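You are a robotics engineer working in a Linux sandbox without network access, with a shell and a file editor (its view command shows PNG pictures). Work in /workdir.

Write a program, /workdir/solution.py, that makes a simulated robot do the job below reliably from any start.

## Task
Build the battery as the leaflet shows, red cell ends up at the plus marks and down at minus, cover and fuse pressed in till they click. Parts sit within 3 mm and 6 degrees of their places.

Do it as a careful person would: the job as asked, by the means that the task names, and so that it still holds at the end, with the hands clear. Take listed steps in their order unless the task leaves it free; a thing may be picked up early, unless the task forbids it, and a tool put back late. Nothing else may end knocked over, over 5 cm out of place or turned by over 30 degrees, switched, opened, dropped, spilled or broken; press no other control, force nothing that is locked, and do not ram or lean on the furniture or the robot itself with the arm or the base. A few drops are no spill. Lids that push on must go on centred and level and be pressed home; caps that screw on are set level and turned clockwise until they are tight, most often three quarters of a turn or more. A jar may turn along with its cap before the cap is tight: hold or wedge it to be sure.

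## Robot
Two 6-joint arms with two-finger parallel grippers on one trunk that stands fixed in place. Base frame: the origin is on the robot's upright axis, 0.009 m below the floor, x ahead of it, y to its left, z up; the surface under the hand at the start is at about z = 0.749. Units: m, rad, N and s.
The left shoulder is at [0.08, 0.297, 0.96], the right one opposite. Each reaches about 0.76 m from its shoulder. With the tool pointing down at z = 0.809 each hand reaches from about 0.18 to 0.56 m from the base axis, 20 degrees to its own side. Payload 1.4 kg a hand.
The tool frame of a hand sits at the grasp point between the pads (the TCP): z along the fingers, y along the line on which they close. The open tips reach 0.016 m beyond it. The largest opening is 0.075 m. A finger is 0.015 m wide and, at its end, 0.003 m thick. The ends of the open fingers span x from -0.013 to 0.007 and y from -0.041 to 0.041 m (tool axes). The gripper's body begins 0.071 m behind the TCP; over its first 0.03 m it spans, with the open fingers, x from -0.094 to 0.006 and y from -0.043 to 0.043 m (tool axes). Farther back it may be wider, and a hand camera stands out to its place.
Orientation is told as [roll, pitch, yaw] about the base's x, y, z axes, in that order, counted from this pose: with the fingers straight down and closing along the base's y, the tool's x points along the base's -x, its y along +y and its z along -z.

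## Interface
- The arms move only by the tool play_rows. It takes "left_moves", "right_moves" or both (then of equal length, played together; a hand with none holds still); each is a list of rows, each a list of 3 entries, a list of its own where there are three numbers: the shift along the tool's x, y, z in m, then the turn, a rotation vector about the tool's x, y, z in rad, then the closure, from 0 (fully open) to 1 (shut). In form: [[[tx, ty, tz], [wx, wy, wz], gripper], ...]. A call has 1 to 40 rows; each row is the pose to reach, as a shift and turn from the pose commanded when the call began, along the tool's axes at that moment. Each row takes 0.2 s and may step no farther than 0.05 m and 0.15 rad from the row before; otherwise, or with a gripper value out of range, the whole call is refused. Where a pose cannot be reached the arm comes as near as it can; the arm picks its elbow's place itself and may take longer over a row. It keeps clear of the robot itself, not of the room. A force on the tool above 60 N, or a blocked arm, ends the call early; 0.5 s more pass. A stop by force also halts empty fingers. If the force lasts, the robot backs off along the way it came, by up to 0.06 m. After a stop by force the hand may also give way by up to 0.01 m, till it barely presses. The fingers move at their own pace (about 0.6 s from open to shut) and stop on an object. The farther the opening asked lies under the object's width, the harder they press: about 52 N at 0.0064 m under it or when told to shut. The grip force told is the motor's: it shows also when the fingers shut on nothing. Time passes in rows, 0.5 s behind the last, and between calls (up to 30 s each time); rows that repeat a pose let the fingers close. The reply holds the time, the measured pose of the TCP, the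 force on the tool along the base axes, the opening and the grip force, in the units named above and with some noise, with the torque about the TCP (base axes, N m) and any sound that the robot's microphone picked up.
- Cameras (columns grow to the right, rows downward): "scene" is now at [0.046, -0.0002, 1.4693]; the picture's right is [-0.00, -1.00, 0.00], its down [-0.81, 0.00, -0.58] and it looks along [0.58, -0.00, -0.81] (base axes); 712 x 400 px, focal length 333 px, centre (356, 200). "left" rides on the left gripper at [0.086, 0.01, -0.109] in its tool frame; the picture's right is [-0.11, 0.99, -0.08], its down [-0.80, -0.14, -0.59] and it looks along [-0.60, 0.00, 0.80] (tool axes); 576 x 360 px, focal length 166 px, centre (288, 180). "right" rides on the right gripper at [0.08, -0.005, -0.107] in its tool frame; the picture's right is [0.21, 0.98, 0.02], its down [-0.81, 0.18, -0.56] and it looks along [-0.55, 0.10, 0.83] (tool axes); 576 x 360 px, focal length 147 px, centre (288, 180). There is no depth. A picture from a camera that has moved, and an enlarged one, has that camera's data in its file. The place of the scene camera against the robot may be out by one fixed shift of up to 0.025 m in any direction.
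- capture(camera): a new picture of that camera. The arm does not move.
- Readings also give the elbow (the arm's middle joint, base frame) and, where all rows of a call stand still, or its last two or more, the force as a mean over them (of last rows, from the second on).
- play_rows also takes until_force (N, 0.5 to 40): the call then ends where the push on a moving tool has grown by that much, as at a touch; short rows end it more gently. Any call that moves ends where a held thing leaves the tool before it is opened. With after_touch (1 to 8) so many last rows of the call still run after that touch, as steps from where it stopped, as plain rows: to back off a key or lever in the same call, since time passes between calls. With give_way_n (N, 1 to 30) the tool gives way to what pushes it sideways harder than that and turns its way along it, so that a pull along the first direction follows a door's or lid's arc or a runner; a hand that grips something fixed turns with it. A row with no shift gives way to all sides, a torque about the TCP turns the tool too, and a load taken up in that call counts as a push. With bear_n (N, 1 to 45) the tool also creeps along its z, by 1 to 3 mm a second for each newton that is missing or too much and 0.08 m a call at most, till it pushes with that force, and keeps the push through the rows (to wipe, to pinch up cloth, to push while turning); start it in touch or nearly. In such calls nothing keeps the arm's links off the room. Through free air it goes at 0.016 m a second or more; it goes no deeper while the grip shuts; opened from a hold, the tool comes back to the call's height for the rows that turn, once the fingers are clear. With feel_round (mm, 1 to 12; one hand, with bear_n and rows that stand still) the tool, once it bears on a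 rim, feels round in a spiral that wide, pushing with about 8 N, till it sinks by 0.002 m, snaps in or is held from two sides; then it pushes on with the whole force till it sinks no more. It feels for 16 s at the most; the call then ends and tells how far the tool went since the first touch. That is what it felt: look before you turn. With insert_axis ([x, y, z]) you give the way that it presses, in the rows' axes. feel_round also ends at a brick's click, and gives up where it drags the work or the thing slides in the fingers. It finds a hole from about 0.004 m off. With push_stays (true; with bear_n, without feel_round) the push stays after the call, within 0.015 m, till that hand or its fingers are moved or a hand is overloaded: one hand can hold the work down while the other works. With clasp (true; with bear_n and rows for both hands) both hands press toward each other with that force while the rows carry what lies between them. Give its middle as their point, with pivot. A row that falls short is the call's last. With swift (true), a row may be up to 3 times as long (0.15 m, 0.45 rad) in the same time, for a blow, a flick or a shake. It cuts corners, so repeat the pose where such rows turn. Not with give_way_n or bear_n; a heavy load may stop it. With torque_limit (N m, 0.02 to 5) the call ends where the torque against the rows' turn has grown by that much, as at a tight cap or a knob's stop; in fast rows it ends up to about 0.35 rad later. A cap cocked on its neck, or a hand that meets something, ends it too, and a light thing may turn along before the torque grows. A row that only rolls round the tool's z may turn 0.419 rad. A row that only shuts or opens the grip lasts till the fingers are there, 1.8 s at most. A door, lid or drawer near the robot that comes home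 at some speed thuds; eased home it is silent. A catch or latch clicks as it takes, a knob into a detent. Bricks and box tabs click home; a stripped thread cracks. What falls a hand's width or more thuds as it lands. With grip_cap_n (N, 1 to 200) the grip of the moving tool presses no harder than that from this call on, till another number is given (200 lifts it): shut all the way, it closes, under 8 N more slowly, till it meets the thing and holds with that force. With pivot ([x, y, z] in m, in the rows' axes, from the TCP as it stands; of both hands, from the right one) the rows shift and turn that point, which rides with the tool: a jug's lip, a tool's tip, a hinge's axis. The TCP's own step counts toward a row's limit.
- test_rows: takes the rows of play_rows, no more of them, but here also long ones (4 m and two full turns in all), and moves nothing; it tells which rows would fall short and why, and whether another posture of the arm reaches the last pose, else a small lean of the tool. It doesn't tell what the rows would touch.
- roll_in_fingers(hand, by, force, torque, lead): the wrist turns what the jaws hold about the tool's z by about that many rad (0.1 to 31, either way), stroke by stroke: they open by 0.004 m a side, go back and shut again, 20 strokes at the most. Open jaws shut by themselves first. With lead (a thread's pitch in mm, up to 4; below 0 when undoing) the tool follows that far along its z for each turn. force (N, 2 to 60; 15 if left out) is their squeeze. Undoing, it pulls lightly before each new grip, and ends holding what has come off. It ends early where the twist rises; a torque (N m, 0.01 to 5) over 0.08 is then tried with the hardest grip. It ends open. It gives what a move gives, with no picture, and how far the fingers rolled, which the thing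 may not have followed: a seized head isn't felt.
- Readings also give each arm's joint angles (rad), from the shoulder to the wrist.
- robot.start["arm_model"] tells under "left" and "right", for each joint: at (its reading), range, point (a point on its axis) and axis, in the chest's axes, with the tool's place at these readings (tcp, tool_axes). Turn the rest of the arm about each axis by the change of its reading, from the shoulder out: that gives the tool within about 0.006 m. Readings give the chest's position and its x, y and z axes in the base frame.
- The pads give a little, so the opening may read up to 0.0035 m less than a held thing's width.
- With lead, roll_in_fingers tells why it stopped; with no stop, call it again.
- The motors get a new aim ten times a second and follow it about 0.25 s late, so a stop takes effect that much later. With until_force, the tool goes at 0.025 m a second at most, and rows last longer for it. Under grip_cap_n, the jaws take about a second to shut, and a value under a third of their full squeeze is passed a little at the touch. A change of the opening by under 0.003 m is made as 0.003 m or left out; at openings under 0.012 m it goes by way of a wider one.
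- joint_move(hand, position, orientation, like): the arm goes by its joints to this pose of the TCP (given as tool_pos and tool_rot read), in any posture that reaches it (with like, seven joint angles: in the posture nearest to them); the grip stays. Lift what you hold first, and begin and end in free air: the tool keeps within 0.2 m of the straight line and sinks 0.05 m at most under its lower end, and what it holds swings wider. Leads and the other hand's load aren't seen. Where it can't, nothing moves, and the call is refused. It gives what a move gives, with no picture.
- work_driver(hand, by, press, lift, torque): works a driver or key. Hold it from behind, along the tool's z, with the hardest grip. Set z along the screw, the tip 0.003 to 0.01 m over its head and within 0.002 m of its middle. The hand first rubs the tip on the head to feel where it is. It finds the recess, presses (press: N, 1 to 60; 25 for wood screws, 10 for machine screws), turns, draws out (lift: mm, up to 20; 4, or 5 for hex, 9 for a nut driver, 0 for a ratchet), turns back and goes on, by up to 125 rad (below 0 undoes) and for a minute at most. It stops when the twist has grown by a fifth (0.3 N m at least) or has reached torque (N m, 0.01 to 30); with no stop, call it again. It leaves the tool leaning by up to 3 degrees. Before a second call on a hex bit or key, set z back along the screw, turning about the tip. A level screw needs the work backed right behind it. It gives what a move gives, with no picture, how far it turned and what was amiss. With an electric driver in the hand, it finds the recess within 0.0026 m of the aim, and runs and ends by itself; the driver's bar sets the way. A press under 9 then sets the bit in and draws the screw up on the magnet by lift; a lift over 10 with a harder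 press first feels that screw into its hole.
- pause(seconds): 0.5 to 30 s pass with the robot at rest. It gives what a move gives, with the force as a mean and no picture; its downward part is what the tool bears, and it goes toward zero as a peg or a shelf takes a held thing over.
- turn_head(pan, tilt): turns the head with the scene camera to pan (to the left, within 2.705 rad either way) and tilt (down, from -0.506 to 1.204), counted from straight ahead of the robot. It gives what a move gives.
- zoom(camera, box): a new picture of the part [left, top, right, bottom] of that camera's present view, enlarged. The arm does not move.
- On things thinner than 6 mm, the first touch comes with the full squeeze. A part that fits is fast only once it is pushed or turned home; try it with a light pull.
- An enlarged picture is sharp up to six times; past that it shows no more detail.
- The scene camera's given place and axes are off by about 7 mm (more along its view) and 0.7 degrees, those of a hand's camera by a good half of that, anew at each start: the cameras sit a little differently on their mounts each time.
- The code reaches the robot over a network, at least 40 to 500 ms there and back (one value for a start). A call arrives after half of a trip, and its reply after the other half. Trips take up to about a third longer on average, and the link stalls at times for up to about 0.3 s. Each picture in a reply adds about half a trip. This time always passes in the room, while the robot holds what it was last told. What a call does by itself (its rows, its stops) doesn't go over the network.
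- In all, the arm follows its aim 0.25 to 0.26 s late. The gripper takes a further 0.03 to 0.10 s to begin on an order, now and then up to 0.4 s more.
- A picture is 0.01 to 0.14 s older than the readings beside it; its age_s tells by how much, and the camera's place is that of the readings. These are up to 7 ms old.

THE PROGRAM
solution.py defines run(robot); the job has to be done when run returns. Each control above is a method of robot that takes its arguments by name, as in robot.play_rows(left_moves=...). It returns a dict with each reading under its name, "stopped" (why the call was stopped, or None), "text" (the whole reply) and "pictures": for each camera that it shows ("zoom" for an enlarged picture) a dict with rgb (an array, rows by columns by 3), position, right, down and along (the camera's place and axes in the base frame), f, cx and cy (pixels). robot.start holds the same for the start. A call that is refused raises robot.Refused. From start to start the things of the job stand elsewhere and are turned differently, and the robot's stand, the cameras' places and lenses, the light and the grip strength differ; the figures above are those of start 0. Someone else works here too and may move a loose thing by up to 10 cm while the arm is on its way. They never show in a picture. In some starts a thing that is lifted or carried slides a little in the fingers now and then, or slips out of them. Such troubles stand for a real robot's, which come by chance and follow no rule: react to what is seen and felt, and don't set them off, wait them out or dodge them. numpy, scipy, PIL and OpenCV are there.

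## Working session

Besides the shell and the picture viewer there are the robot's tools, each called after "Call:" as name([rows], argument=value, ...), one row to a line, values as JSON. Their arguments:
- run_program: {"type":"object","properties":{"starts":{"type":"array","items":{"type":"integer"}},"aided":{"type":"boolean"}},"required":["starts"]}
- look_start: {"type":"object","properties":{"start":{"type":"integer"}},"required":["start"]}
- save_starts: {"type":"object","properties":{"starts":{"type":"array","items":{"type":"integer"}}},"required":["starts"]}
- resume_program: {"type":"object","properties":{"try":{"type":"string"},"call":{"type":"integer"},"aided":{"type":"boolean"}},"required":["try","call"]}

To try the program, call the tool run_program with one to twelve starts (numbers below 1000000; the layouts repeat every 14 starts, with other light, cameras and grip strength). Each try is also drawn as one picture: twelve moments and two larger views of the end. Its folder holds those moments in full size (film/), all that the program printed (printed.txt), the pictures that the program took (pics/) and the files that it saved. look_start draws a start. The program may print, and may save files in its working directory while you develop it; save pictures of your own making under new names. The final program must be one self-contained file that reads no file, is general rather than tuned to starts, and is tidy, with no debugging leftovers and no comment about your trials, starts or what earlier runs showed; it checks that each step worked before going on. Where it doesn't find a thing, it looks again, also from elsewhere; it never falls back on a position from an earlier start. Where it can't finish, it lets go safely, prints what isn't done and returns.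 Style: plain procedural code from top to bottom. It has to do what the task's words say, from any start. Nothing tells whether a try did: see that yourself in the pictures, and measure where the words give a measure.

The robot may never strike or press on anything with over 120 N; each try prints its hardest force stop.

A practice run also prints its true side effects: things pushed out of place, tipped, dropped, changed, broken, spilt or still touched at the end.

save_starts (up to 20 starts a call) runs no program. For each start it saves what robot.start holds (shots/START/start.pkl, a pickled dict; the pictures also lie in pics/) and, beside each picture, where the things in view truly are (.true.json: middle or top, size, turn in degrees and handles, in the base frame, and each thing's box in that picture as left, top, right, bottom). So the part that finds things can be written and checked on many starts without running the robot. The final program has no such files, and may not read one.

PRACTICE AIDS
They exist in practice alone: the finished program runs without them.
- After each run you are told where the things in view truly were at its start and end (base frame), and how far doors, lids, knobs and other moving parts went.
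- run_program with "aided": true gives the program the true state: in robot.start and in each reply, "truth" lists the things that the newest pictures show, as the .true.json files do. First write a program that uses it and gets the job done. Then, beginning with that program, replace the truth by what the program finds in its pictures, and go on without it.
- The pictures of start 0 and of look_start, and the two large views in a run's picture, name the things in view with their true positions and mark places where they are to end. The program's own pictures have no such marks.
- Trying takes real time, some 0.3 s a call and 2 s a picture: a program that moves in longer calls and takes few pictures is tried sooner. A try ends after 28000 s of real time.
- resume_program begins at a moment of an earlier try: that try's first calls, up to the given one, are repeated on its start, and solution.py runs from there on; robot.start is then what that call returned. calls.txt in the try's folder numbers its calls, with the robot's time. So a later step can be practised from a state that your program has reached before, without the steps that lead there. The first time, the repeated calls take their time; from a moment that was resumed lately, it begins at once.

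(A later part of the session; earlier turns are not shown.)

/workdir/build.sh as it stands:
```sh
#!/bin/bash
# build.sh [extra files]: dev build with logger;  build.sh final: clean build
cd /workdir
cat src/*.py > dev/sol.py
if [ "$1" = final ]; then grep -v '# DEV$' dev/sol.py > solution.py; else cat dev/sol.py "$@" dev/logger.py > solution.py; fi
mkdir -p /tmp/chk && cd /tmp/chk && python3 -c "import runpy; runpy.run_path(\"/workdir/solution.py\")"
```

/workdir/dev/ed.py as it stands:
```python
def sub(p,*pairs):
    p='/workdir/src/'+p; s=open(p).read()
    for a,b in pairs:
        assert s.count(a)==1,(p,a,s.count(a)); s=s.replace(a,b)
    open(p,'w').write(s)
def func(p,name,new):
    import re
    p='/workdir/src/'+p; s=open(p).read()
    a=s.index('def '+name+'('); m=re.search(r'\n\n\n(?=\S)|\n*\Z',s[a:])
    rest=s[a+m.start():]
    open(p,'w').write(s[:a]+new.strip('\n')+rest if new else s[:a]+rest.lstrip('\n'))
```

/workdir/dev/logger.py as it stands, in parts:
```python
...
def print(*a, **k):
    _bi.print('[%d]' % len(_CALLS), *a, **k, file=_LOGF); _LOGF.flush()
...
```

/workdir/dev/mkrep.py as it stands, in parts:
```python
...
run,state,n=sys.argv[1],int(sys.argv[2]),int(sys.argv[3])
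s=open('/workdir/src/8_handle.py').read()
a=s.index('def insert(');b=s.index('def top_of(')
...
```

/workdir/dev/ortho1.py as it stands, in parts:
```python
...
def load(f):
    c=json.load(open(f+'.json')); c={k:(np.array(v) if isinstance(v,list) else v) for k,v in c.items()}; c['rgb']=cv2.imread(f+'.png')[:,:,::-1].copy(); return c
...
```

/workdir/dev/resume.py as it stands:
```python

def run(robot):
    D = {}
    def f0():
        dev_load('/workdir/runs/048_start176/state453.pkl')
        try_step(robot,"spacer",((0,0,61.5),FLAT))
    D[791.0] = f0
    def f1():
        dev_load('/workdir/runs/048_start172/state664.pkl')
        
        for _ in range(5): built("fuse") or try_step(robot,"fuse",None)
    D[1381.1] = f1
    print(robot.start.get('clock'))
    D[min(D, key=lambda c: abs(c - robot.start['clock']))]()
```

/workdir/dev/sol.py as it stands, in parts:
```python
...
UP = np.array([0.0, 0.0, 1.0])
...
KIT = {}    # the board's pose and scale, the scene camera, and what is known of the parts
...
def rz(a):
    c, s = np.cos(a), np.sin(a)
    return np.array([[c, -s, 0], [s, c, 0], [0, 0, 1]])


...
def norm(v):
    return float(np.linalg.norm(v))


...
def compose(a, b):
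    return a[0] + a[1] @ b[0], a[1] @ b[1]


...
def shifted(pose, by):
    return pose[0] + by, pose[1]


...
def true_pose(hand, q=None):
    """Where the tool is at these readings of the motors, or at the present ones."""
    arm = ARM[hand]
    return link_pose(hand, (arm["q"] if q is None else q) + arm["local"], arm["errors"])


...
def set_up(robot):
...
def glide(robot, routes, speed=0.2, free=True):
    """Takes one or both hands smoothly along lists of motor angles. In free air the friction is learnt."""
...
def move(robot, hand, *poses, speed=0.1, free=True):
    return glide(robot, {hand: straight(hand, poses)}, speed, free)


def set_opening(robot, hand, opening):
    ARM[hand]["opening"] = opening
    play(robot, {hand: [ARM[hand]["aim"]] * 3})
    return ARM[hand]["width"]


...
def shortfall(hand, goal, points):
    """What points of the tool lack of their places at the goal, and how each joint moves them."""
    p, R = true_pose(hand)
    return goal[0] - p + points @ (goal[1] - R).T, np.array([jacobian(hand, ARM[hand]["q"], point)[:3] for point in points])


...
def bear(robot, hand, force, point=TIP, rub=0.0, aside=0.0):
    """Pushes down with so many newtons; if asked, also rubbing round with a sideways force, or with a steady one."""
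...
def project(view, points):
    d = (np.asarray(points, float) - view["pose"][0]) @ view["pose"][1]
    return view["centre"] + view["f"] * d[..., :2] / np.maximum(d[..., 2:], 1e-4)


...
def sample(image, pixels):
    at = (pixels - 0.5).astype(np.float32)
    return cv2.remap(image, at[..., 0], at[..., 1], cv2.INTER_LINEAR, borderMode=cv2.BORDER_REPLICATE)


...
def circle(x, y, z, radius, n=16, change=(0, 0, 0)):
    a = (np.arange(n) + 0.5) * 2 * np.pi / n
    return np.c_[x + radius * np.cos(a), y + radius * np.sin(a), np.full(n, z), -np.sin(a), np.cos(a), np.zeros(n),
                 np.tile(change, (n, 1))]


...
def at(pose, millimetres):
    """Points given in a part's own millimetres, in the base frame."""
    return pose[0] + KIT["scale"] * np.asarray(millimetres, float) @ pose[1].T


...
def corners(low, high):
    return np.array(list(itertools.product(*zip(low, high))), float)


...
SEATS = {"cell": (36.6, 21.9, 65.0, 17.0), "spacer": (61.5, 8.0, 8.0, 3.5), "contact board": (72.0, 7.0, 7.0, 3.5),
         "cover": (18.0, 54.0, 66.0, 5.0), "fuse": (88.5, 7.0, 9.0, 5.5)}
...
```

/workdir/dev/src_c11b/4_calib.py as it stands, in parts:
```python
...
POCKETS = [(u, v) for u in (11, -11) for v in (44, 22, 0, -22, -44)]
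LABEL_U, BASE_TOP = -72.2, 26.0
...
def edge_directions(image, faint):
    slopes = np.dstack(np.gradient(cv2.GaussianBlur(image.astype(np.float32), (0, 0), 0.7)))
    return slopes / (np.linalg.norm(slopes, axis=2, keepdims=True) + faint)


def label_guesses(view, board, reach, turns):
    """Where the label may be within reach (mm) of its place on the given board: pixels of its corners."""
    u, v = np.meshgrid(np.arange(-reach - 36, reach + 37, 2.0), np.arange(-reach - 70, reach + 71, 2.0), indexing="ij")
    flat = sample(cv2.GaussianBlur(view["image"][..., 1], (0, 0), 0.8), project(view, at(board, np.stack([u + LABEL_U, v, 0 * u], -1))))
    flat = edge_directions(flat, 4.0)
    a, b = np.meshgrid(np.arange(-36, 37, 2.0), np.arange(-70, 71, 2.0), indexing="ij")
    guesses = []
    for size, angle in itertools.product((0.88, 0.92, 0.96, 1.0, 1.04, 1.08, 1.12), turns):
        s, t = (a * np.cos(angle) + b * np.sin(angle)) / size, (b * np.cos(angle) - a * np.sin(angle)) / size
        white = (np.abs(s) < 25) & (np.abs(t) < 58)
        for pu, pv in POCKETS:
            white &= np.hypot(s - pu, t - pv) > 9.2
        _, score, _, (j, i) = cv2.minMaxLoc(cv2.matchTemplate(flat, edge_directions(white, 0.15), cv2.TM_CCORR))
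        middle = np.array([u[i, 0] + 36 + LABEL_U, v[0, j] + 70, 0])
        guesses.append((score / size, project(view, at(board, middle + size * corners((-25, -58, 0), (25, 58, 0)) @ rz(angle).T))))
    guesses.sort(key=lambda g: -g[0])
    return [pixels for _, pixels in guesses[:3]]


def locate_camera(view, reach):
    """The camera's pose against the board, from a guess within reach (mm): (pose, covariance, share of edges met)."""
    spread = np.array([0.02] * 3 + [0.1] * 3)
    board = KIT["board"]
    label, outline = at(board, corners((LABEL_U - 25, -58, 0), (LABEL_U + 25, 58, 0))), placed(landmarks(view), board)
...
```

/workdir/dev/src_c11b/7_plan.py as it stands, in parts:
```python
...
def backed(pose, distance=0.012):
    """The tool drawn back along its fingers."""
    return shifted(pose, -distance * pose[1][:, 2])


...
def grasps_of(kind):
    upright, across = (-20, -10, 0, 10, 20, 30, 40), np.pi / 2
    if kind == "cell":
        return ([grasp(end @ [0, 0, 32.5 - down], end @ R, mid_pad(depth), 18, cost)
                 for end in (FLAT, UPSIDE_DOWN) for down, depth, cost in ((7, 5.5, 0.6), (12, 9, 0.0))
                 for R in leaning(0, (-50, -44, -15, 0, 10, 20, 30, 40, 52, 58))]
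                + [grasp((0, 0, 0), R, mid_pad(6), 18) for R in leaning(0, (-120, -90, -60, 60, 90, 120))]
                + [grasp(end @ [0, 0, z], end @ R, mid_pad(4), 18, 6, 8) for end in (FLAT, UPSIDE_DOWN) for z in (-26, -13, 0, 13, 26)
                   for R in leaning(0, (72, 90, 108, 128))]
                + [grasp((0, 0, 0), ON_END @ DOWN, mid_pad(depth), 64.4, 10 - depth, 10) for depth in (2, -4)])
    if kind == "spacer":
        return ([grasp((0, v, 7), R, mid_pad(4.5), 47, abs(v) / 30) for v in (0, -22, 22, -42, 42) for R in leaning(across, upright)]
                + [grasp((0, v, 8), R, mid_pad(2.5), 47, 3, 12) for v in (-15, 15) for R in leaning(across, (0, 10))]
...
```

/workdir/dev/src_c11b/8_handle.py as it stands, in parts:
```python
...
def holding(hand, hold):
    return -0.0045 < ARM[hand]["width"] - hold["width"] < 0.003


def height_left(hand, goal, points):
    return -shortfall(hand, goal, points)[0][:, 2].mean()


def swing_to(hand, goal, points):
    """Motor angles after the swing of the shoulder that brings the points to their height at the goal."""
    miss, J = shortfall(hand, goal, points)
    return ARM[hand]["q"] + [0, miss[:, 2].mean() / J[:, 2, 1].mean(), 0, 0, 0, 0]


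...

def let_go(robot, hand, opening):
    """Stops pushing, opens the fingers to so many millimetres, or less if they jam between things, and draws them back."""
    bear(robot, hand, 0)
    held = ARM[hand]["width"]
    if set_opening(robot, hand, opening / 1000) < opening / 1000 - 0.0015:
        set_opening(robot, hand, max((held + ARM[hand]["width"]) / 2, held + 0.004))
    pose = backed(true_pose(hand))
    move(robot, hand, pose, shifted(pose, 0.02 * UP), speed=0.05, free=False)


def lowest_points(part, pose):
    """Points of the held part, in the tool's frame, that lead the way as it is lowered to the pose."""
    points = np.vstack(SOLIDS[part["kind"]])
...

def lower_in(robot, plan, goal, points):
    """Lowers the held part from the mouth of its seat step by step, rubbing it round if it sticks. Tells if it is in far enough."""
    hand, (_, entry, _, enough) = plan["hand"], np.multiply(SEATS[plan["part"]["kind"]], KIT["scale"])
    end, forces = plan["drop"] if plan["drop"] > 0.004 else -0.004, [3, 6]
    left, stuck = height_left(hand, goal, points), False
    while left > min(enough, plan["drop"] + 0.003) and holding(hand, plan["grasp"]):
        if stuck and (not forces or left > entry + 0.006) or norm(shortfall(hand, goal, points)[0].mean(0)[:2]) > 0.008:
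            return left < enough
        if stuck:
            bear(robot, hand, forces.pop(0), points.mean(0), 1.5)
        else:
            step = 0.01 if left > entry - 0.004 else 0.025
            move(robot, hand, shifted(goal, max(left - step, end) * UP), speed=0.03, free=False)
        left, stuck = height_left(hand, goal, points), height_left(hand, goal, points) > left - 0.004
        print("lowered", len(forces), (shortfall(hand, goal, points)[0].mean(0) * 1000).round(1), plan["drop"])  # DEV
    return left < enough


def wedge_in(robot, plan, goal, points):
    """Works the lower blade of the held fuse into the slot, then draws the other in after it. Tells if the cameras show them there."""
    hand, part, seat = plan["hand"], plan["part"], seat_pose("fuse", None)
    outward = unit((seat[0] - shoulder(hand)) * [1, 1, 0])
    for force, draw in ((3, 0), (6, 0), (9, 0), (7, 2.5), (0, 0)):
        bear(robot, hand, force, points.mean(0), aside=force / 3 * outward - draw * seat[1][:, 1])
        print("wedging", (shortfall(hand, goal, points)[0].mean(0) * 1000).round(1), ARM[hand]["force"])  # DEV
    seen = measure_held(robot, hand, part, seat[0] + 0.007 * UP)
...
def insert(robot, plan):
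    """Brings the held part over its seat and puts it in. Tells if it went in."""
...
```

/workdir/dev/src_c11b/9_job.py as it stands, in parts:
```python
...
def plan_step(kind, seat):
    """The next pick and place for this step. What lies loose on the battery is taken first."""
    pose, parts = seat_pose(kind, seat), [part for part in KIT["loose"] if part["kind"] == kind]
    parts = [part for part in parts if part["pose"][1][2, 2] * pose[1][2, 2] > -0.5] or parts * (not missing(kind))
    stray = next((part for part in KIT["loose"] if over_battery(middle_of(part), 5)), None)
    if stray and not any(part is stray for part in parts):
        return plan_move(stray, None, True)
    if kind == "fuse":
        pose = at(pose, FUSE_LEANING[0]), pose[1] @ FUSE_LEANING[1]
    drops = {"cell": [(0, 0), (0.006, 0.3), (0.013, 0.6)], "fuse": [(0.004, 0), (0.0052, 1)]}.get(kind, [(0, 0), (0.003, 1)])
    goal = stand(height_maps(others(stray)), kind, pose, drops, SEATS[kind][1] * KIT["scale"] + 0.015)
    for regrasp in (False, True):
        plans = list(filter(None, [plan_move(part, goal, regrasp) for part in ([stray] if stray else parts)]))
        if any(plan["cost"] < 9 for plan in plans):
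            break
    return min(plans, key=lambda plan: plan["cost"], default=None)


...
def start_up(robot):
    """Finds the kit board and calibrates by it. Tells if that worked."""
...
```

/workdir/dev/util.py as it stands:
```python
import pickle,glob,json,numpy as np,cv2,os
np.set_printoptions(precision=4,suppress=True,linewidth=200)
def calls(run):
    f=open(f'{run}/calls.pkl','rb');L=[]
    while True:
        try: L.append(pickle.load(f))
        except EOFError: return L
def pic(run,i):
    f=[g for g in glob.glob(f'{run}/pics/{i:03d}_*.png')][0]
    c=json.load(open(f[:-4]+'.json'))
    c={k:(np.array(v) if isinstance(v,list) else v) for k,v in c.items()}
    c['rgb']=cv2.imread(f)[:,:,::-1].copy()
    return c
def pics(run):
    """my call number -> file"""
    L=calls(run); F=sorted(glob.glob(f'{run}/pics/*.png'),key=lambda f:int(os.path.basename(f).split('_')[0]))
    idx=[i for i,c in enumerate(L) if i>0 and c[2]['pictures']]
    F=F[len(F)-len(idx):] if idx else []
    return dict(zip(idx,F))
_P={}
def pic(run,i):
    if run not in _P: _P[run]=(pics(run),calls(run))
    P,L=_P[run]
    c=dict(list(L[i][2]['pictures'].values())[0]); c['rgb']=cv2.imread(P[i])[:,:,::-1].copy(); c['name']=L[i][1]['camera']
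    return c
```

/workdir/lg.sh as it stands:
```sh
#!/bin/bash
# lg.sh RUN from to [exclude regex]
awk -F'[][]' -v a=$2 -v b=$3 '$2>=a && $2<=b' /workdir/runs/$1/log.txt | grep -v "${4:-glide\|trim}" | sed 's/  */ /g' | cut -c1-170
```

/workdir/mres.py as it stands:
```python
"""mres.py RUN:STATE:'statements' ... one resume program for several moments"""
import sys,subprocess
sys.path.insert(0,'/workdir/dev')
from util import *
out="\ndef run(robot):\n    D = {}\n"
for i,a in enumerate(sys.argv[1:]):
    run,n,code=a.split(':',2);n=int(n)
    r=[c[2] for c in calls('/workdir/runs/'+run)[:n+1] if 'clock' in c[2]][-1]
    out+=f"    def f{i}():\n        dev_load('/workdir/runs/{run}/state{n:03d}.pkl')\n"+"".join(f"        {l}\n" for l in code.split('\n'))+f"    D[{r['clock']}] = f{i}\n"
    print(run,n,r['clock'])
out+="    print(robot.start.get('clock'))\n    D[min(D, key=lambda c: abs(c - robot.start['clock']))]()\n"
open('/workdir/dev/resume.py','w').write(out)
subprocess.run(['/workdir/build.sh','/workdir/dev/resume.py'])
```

```bash
cd /workdir/dev && cat > x.py <<'E'
from ed import *
func('8_handle.py','let_go','''
def let_go(robot, hand, opening):
    """Stops pushing, opens the fingers to so many millimetres, higher up if they jam between things, and draws them back."""
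    bear(robot, hand, 0)
    for attempt in range(4):
        if set_opening(robot, hand, opening / 1000) > opening / 1000 - 0.0015 or attempt == 3:
            break
        set_opening(robot, hand, 0.0)
        move(robot, hand, shifted(true_pose(hand), 0.004 * UP), speed=0.02, free=False)
    pose = backed(true_pose(hand))
    move(robot, hand, pose, shifted(pose, 0.02 * UP), speed=0.05, free=False)
''')
func('8_handle.py','lower_in','''
def lower_in(robot, plan, goal, points):
    """Lowers the held part from the mouth of its seat step by step, rubbing it round if it sticks. Tells if it is in far enough.

    Where the fingers have no room to follow it all the way, they end clear above its neighbours.
    """
    hand, (_, entry, _, enough) = plan["hand"], np.multiply(SEATS[plan["part"]["kind"]], KIT["scale"])
    held_deeper = compose(plan["to"], plan["grasp"]["pose"])[0][2] - goal[0][2]
    end = min(plan["drop"] + held_deeper + 0.0025, enough - 0.002) if plan["drop"] > 0.004 else -0.004
    left, stuck, forces = height_left(hand, goal, points), False, [3, 6]
    while left > min(enough, max(end, plan["drop"]) + 0.003) and holding(hand, plan["grasp"]):
        if stuck and (not forces or left > entry + 0.006) or norm(shortfall(hand, goal, points)[0].mean(0)[:2]) > 0.008:
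            return left < enough
        if stuck:
            bear(robot, hand, forces.pop(0), points.mean(0), 1.5)
        else:
            step = 0.01 if left > entry - 0.004 else 0.025
            move(robot, hand, shifted(goal, max(left - step, end) * UP), speed=0.03, free=False)
        left, stuck = height_left(hand, goal, points), height_left(hand, goal, points) > max(left - 0.004, end + 0.003)
        print("lowered", len(forces), (shortfall(hand, goal, points)[0].mean(0) * 1000).round(1), round(end, 4))  # DEV
    if left < end - 0.0015 and end > 0:
        glide(robot, {hand: [swing_to(hand, shifted(goal, end * UP), points)]}, 0.02, False)
        print("raised", (shortfall(hand, goal, points)[0].mean(0) * 1000).round(1))  # DEV
    return left < enough
''')
sub('7_plan.py',("((7, 5.5, 0.6), (12, 9, 0.0))","((6.3, 5, 0.6), (12, 9, 0.0))"))
sub('9_job.py',("(0.013, 0.6)","(0.012, 0.6)"))
func('4_calib.py','label_guesses','''
def label_guesses(view, board, reach, turns):
    """Where the label may be within reach (mm) of its place on the given board, here or elsewhere: pixels of its corners."""
    u, v = np.meshgrid(np.arange(-reach - 36, reach + 37, 2.0), np.arange(-reach - 70, reach + 71, 2.0), indexing="ij")
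    whiteness = cv2.GaussianBlur(view["image"].min(2), (0, 0), 0.8)
    flat = edge_directions(sample(whiteness, project(view, at(board, np.stack([u + LABEL_U, v, 0 * u], -1)))), 4.0)
    a, b = np.meshgrid(np.arange(-36, 37, 2.0), np.arange(-70, 71, 2.0), indexing="ij")
    guesses = []
    for size, angle in itertools.product((0.88, 0.92, 0.96, 1.0, 1.04, 1.08, 1.12), turns):
        s, t = (a * np.cos(angle) + b * np.sin(angle)) / size, (b * np.cos(angle) - a * np.sin(angle)) / size
        white = (np.abs(s) < 25) & (np.abs(t) < 58)
        for pu, pv in POCKETS:
            white &= np.hypot(s - pu, t - pv) > 9.2
        scores = cv2.matchTemplate(flat, edge_directions(white, 0.15), cv2.TM_CCORR)
        for _ in range(2):
            _, score, _, (j, i) = cv2.minMaxLoc(scores)
            cv2.circle(scores, (j, i), 25, 0, -1)
            middle = np.array([u[i, 0] + 36 + LABEL_U, v[0, j] + 70, 0])
            guesses.append((score / size, middle + size * corners((-25, -58, 0), (25, 58, 0)) @ rz(angle).T))
    guesses = [points for score, points in sorted(guesses, key=lambda g: -g[0]) if score > 0]
    elsewhere = [points for points in guesses if norm((points - guesses[0]).mean(0)) > 50]
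    return [project(view, at(board, points)) for points in guesses[:3] + elsewhere[:2]]
''')
E
python3 x.py && cd .. && ./build.sh && grep -n "label_guesses\|locate_camera" src/*.py
cat > dev/t_start.py <<'E'
import sys,glob,time; sys.path.insert(0,'/workdir/dev')
from replay import *
import builtins
class Rep:
    Refused=RuntimeError
    def __init__(s,run): s.run=run; s.L=calls(run); s.start=s.L[0][2]; s.n=0
    def __getattr__(s,name):
        def f(**k):
            s.n+=1
            if s.n>=len(s.L) or s.L[s.n][0]!=name: raise StopIteration
            r=dict(s.L[s.n][2])
            if r['pictures']: r['pictures']={list(r['pictures'])[0]:pic(s.run,s.n)}
            return r
        return f
out=[]
sol.print=lambda *a: out.append(a)
sol.seek_missing=(lambda *a:None) if not os.environ.get('FULL') else sol.seek_missing
for pat in sys.argv[1:]:
  for run in sorted(glob.glob('/workdir/runs/'+pat+'*')):
    out.clear(); r=Rep(run); set_up(r); t=time.time()
    try: ok=start_up(r)
    except (StopIteration,RuntimeError): ok='stop'
    old=[l.split() for l in open(run+'/log.txt')]
    print(run[-12:],ok,[round(a[1],2) for a in out if a[0]=='board'][1:],[round(float(l[2]),2) for l in old if l[1:2]==['board']][1:2],
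          ' '.join(str(int(100*a[2])) for a in out if a[0]=='sight')[:36],'|',' '.join(str(int(100*float(l[3]))) for l in old if l[1:2]==['sight'])[:36],round(time.time()-t),flush=True)
E
(FULL=1 python3 dev/t_start.py 051 > /tmp/o1.txt 2>&1 &) ; FULL=1 python3 dev/t_start.py 048; sleep 20; cat /tmp/o1.txt
```

```text
src/4_calib.py:25:def label_guesses(view, board, reach, turns):
src/4_calib.py:48:def locate_camera(view, reach):
src/4_calib.py:60:    for pixels in label_guesses(view, board, reach, np.radians(np.arange(-12, 13, 3))) + [nearby]:
src/4_calib.py:94:    for pixels in label_guesses(view, ahead, 260, np.radians(np.arange(-24, 25, 4))):
src/4_calib.py:100:        camera, _, share = locate_camera(view, 30) if in_picture(view, project(view, rough[0])) else (None, None, 0)
src/4_calib.py:138:    pose, cover, share = locate_camera(dict(view, pose=hand_camera(hand, true_pose(hand, view["q"]))), reach)
048_start168 True [np.float64(0.88)] [0.88] 95 85 87 96 84 45 89 87 88 84 86 82  | 95 85 87 96 84 45 89 87 88 84 86 82  14
048_start169 True [np.float64(0.85)] [0.85] 95 88 89 98 99 45 96 91 92 87 88 90  | 95 88 89 98 99 45 96 91 92 87 88 90  14
048_start171 True [np.float64(0.88)] [0.88] 92 86 87 98 92 92 93 92 86 89 85 88 | 93 86 87 98 92 92 93 92 86 89 85 88  10
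048_start172 True [np.float64(0.84)] [0.84] 73 94 88 91 92 46 87 86 86 82 87 85  | 46 37 88 92 92 45 87 86 86 82 87 85  13
048_start174 True [np.float64(0.88)] [0.88] 91 86 90 96 93 96 83 89 85 86 84 85 | 92 86 90 96 93 95 83 89 85 86 84 85  10
048_start175 True [np.float64(0.9)] [0.9] 88 90 88 98 100 46 94 89 88 87 88 85 | 88 90 88 98 100 46 94 89 88 87 88 85 13
048_start176 True [np.float64(0.94)] [0.94] 97 89 91 99 96 97 98 87 89 99 98 98 | 97 89 91 99 96 97 98 87 89 99 98 98  11
048_start177 True [np.float64(0.93)] [0.93] 95 89 93 96 96 59 92 88 92 95 98 100 | 42 90 93 28 96 59 92 88 92 95 98 100 13
048_start178 True [np.float64(0.87)] [0.87] 88 88 86 99 100 75 99 98 89 87 95 87 | 88 88 86 99 100 75 99 98 89 87 95 87 11
048_start179 True [np.float64(0.85)] [0.85] 85 87 86 99 95 56 89 86 88 85 84 84 | 41 87 86 42 44 56 89 86 88 85 84 84  12
048_start180 True [np.float64(0.88)] [0.88] 93 96 89 96 97 32 93 89 87 87 86 88  | 88 96 89 96 97 32 93 89 87 87 86 88  14
048_start181 True [np.float64(0.89)] [0.89] 83 97 90 99 97 93 96 92 88 87 89 86 | 83 97 90 99 97 93 96 92 88 87 89 86  11
051_start183 True [np.float64(0.89)] [0.89] 91 94 89 98 89 91 81 87 83 94 89 95 | 90 93 89 98 89 92 80 87 83 94 89 46  10
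051_start184 True [np.float64(0.89)] [0.89] 94 85 89 98 98 98 96 97 95 95 92 90 | 95 85 89 98 98 99 96 97 95 94 92 90  10
051_start185 True [np.float64(0.87)] [0.87] 80 84 85 99 88 88 81 86 87 84 88 86 | 80 84 85 99 88 88 81 86 87 84 88 86  10
051_start186 True [np.float64(0.89)] [0.89] 94 91 93 95 96 38 89 89 91 96 95 96  | 95 91 93 95 96 38 89 89 91 96 95 94  14
051_start187 True [np.float64(0.92)] [0.92] 93 93 92 100 98 44 99 92 94 97 96 99 | 93 93 92 100 98 44 99 92 94 97 96 99 13
051_start188 True [np.float64(0.92)] [0.92] 70 86 89 98 97 98 98 88 90 98 96 98 | 69 86 89 98 97 98 98 88 90 98 96 99  11
051_start189 True [np.float64(0.88)] [0.88] 98 90 87 99 99 49 94 90 90 87 89 86  | 98 90 87 99 99 49 94 90 90 87 89 86  14
051_start190 stop [np.float64(0.88)] [0.3]  |  1
051_start191 True [np.float64(0.89)] [0.89] 85 85 90 94 90 52 94 91 89 92 93 92  | 43 85 90 28 90 52 94 91 89 92 93 92  14
051_start192 True [np.float64(0.88)] [0.88] 91 90 88 98 95 94 98 100 92 86 92 85 | 91 90 88 98 95 94 98 100 92 86 92 85 10
051_start194 True [np.float64(0.86)] [0.86] 96 90 88 98 95 84 88 89 88 86 89 87 | 28 90 88 98 95 84 88 89 88 86 89 87  10
051_start195 True [np.float64(0.87)] [0.87] 83 88 85 98 92 53 96 86 87 86 83 82  | 83 88 85 98 92 53 96 86 87 86 83 82  14
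```

```bash
cd /workdir && sed -n 376,386p runs/051_start192/calls.txt | cut -c1-120; python3 - <<'E'
import pickle,sys
sys.path.insert(0,'/workdir/dev')
from replay import *
who,a,k,part,V=pickle.load(open('/workdir/runs/051_start192/case371.pkl','rb'))
pickle.dump((a,k),open('/workdir/runs/051_start192/state380.pkl','wb'))
E
python3 mres.py '051_start192:380:take_readings(robot.start)
renew_aims(robot)
move(robot,"right",shifted(true_pose("right"),-0.001*UP),speed=0.02,free=False)
let_go(robot,"right",32)
go_to_rest(robot,"right")' '051_start192:353:try_step(robot,"cell",((-11,22,36.6),UPSIDE_DOWN))
try_step(robot,"cell",((-11,-22,36.6),UPSIDE_DOWN))'; X=0.38 python3 dev/t_plan.py 2>&1 | tail -30 | cut -c1-250
```

```text
376 564.4 s play_rows
377 565.8 s play_rows
378 568.2 s play_rows
379 570.1 s play_rows
380 571.5 s play_rows
381 574.1 s play_rows
382 575.4 s play_rows
383 577.8 s play_rows
384 582.2 s play_rows
385 582.3 s zoom
386 582.4 s zoom
051_start192 380 571.5
051_start192 353 533.7
_start0 -0.028 21s . . . . . . . . . . spa:rw49,0>0,c3.1 con:rw17,0>0,c3.2 cov:lw55,10>10,c3.1 fus:lw19,48>-45,d4,c7.1
_start1 -0.07 27s . . . . . . . . . . spa:rw45,0>0,c3.3 con:rw15,6>0,c2.8 cov:lw25,-1>-1,c11.1*75,185 cov:lw25,-45>45,c6.4 fus:rw18,-15>-15,c8.6*-100,-92 fus:rw18,-34>58,d5,c5.6
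_start2 -0.029 25s . . . . . . . . . . spa:rw49,0>0,c3.0 con:rw17,-1>0,c2.9 cov:lw55,10>10,c3.3 fus:rw20,-15>-15,c8.6*-120,60 fus:lw20,-30>61,d5,c5.9
_start3 -0.085 27s . . . . . . . . . . spa:rw47,6>0,c2.6 con:rw16,0>0,c2.9 cov:lw26,-1>-1,c13.2*75,185 cov:rw26,49>-41,c8.9*-100,-92 cov:rw53,0>0,c2.7 fus:rw19,-15>-15,c8.2*-95,-240 fus:rw19,-30>61,d5,c5.6
_start5 -0.085 26s . . . . . . . . . . spa:rw49,0>0,c3.2 con:rw17,0>0,c2.7 cov:lw55,20>20,c3.1 fus:rw19,0>0,c8.6*-90,-115 fus:rw19,-34>58,d5,c5.5
_start7 -0.108 25s . . . . . . . . . . spa:rw49,-4>0,c2.7 con:rw17,6>0,c3.0 cov:lw27,-38>52,c7.6 fus:rw20,0>0,c11.6*-95,-240 fus:rw19,-30>61,d5,c5.6
_start8 -0.045 26s . . . . . . . . . . spa:rw48,0>0,c3.0 con:rw17,0>0,c2.8 cov:lw72,10>10,c13.0*75,130 cov:lw27,-32>58,c6.7 fus:rw19,-15>-15,c8.7*-90,-115 fus:rw19,-30>61,d5,c5.9
_start9 -0.077 21s . . . . . . . . . . spa:rw48,0>0,c3.0 con:rw17,-1>0,c2.6 cov:rw72,29>30,c14.7*75,130 cov:rw27,-32>58,c7.1 fus:rw19,-30>61,d5,c5.6
start10 -0.104 20s . . . . . . . . . . spa:rw48,-5>0,c3.0 con:rw16,0>0,c3.0 cov:lw55,20>20,c3.3 fus:rw19,-34>58,d5,c5.5
start11 -0.111 25s . . . . . . . . . . spa:rw49,1>0,c3.2 con:rw17,0>0,c2.9 cov:rw27,49>-41,c8.7*-90,-115 cov:rw55,0>0,c2.8 fus:rw20,-10>-10,c11.7*-90,-115 fus:rw19,-34>58,d5,c5.7
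start12 -0.147 24s . . . . . . . . . . spa:rw48,-1>0,c3.1 con:rw16,-1>0,c3.0 cov:rw54,20>20,c3.4 fus:rw19,-15>-15,c9.0*-90,-115 fus:rw19,-34>58,d5,c6.0
start13 -0.043 46s STRAY cel:lw18,29>30,c3.1*-103,-30 . . . . . . . cel:lw18,0>0,c7.7*-103,-30 cel:rw18,-30>60,c5.4 . . spa:rw47,5>0,c2.7 con:rw16,0>0,c2.7 cov:rw26,49>-41,c8.9*-100,-92 cov:rw53,10>10,c2.7 fus:rw19,-10>-10,c12.4*-95,-240 fus:rw19,-30
```

Call:
resume_program(try="051_start192", call=380)

```text
start 192: the program ran to its end; ended at 594 s after 10 calls; force stops 0; side effects: pack board was pushed out of place; picture: runs/052_start192/film.png
truly, at the start (base frame, m): battery cell middle [0.383, 0.028, 0.791], turned 6.0 degrees; battery cell middle [0.401, 0.058, 0.791], turned -117.0 degrees; battery cell middle [0.393, 0.136, 0.791], turned -128.0 degrees; battery cell middle [0.414, 0.25, 0.778], turned -144.0 degrees; battery cell middle [0.46, 0.001, 0.791], turned -16.0 degrees; battery cell middle [0.447, 0.085, 0.791], turned -168.0 degrees; battery cell middle [0.446, 0.137, 0.791], turned 66.0 degrees; battery cell middle [0.495, 0.009, 0.791], turned -114.0 degrees; battery cell middle [0.494, 0.06, 0.791], turned 118.0 degrees; battery cell middle [0.538, 0.131, 0.791], turned -10.0 degrees; cell spacer middle [0.486, -0.303, 0.773], turned 76.0 degrees; contact board middle [0.596, -0.278, 0.771], turned -89.0 degrees; battery cover middle [0.606, 0.084, 0.797], turned 106.0 degrees; blade fuse middle [0.422, -0.229, 0.76], turned 70.0 degrees; battery base middle [0.52, -0.094, 0.771], turned -89.0 degrees; battery kit board middle [0.52, -0.099, 0.769], turned -89.0 degrees
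truly, at the end (base frame, m): battery cell middle [0.393, -0.076, 0.795], turned -24.0 degrees; battery cell middle [0.393, -0.054, 0.795], turned -73.0 degrees; battery cell middle [0.254, 0.135, 0.791], turned -128.0 degrees; battery cell middle [0.369, -0.054, 0.795], turned -167.0 degrees; battery cell middle [0.371, -0.099, 0.795], turned -10.0 degrees; battery cell middle [0.394, -0.144, 0.795], turned -138.0 degrees; battery cell middle [0.394, -0.122, 0.795], turned 9.0 degrees; battery cell middle [0.371, -0.077, 0.795], turned -125.0 degrees; battery cell middle [0.394, -0.099, 0.795], turned 76.0 degrees; battery cell middle [0.372, -0.145, 0.795], turned 5.0 degrees; cell spacer middle [0.376, -0.318, 0.774], turned 40.0 degrees; contact board middle [0.459, -0.277, 0.771], turned -89.0 degrees; battery cover middle [0.467, 0.086, 0.797], turned 106.0 degrees; blade fuse middle [0.285, -0.229, 0.76], turned 70.0 degrees; blue t-shirt middle [0.483, 0.398, 0.776], its own corners (two of the hem, then the upper outer ends) [[0.405, 0.39, 0.746], [0.478, 0.401, 0.746], [0.536, 0.298, 0.746], [0.428, 0.472, 0.746]], the middle of its top edge [0.568, 0.376, 0.75], 20% lying open; folded blue t-shirt middle [0.493, -0.567, 0.797], turned -89.0 degrees
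real s 32 cpu 1
```

Call:
resume_program(try="051_start192", call=353)

```text
start 192: the program ran to its end; ended at 624 s after 64 calls; force stops 0; side effects: pack board was pushed out of place; picture: runs/053_start192/film.png
truly, at the start (base frame, m): battery cell middle [0.383, 0.028, 0.791], turned 6.0 degrees; battery cell middle [0.401, 0.058, 0.791], turned -117.0 degrees; battery cell middle [0.393, 0.136, 0.791], turned -128.0 degrees; battery cell middle [0.414, 0.25, 0.778], turned -144.0 degrees; battery cell middle [0.46, 0.001, 0.791], turned -16.0 degrees; battery cell middle [0.447, 0.085, 0.791], turned -168.0 degrees; battery cell middle [0.446, 0.137, 0.791], turned 66.0 degrees; battery cell middle [0.495, 0.009, 0.791], turned -114.0 degrees; battery cell middle [0.494, 0.06, 0.791], turned 118.0 degrees; battery cell middle [0.538, 0.131, 0.791], turned -10.0 degrees; cell spacer middle [0.486, -0.303, 0.773], turned 76.0 degrees; contact board middle [0.596, -0.278, 0.771], turned -89.0 degrees; battery cover middle [0.606, 0.084, 0.797], turned 106.0 degrees; blade fuse middle [0.422, -0.229, 0.76], turned 70.0 degrees; battery base middle [0.52, -0.094, 0.771], turned -89.0 degrees; battery kit board middle [0.52, -0.099, 0.769], turned -89.0 degrees
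truly, at the end (base frame, m): battery cell middle [0.392, -0.076, 0.795], turned -24.0 degrees; battery cell middle [0.392, -0.053, 0.795], turned -73.0 degrees; battery cell middle [0.371, -0.121, 0.795], turned -169.0 degrees; battery cell middle [0.369, -0.053, 0.795], turned -172.0 degrees; battery cell middle [0.371, -0.099, 0.795], turned -15.0 degrees; battery cell middle [0.394, -0.143, 0.795], turned -138.0 degrees; battery cell middle [0.394, -0.121, 0.795], turned 9.0 degrees; battery cell middle [0.37, -0.076, 0.795], turned -126.0 degrees; battery cell middle [0.394, -0.098, 0.795], turned 76.0 degrees; battery cell middle [0.372, -0.144, 0.795], turned 6.0 degrees; cell spacer middle [0.376, -0.318, 0.774], turned 40.0 degrees; contact board middle [0.459, -0.277, 0.771], turned -89.0 degrees; battery cover middle [0.467, 0.086, 0.797], turned 106.0 degrees; blade fuse middle [0.285, -0.229, 0.76], turned 70.0 degrees; blue t-shirt middle [0.483, 0.398, 0.776], its own corners (two of the hem, then the upper outer ends) [[0.405, 0.39, 0.746], [0.478, 0.401, 0.746], [0.536, 0.298, 0.746], [0.428, 0.472, 0.746]], the middle of its top edge [0.568, 0.376, 0.75], 20% lying open; folded blue t-shirt middle [0.493, -0.567, 0.797], turned -89.0 degrees
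real s 108 cpu 10
```

```bash
cd /workdir && ./lg.sh 052_start192 0 20 trim; ./lg.sh 053_start192 0 70 'glide\|trim\|slid\|fit'; python3 - <<'E'
import sys; sys.path.insert(0,'/workdir/dev')
from util import *
for n,c in enumerate(calls('runs/052_start192')):
    r=c[2]
    if 'right_tool_pos' in r: print(n,c[0],r['right_tool_pos'],r['right_width'],r['right_wrist_force'],r['right_torque'])
E
diff -r dev/src_c11b src | grep -c '^[<>]'; ls runs | tail -4
```

```text
[0] 571.5
[3] glide right [ 0. -2. -2. 2. 0. 0.] [0.3 0.3 1.1] [0. 0. 0. 0. 0. 0.] [ 0.6 0. -0.2] 0.0173
[7] glide right [ 0. 4. -6. 7. 2. 0.] [-0.1 -0.3 0.1] [ 0. -1. -1. 1. 0. 0.] [ 0.4 -1.1 -1.5] 0.0173
[9] glide right [-2. -3. 6. -5. -2. 0.] [-0.1 -0.4 -0.4] [-1. -1. -1. 1. 0. 0.] [-0.2 0.5 -1.4] 0.0323
[10] glide right [ 2. -2. 0. 38. 2. 1.] [-6.3 6.4 -1.3] [-1. -1. 1. 1. -1. -1.] [ 1.6 -1.2 1.2] 0.0323
[0] 533.9
[3] PLAN cell right 3.4 True 0.012 23 0.018 [-21. 105. 32.] [-11. 22. 37.]
[8] at grasp [ 0.9 -1.4 -0.8]
[9] gripped 0.0175 0.0185 [ 1.3 -1.5 -0.7]
[21] entering [1.3 1.4 2.7]
[22] lowered 2 [ 0. -0.3 -13.3] 0.014
[22] let go True 0.0175
[29] SEATED cell [ 0.2 -0.5 -0.5] [-0.2 -0.4]
[32] PLAN cell right 3.5 True 0.012 24 0.018 [-119. 230. 32.] [-11. -22. 37.]
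[39] at grasp [ 0.7 -1.3 3.3]
[40] gripped 0.0173 0.0185 [ 0.7 -1.5 3.4]
[56] entering [1.5 0.4 1. ]
[57] lowered 2 [ 0.8 -0. -16.2] 0.0154
[57] let go True 0.0173
[64] SEATED cell [ 0.4 0.2 -0.4] [-0.1 -0.5]
0 start [0.3665, -0.0585, 0.8431] 0.0173 [-0.6, -2.2, -1.1] [0.0, -0.05, -0.02]
1 joint_move [0.3665, -0.0585, 0.843] 0.0173 [-0.8, -0.5, -0.8] [-0.01, 0.03, 0.01]
2 joint_move [0.3665, -0.0585, 0.8427] 0.0173 [0.2, -0.6, -0.1] [-0.03, -0.01, 0.0]
3 play_rows [0.3668, -0.0582, 0.8429] 0.0173 [0.6, 0.0, -0.2] [-0.01, 0.02, 0.0]
4 play_rows [0.3669, -0.0586, 0.8429] 0.0173 [0.1, 0.0, 0.4] [-0.03, -0.02, 0.01]
5 play_rows [0.3671, -0.0586, 0.8434] 0.0231 [0.7, 1.0, 4.6] [0.04, -0.02, 0.1]
6 play_rows [0.3671, -0.0587, 0.8435] 0.0173 [0.2, -0.5, 0.1] [-0.01, -0.01, -0.03]
7 play_rows [0.367, -0.0591, 0.8477] 0.0173 [0.4, -1.1, -1.5] [0.05, -0.05, 0.01]
8 play_rows [0.3649, -0.0564, 0.8485] 0.0321 [-0.5, 1.1, -2.2] [0.03, 0.02, 0.04]
9 play_rows [0.3654, -0.0574, 0.8803] 0.0323 [-0.2, 0.5, -1.4] [0.08, -0.05, 0.01]
10 play_rows [0.2981, -0.4518, 0.9978] 0.0323 [1.6, -1.2, 1.2] [0.03, 0.07, -0.02]
53
051_start194
051_start195
052_start192
053_start192
```

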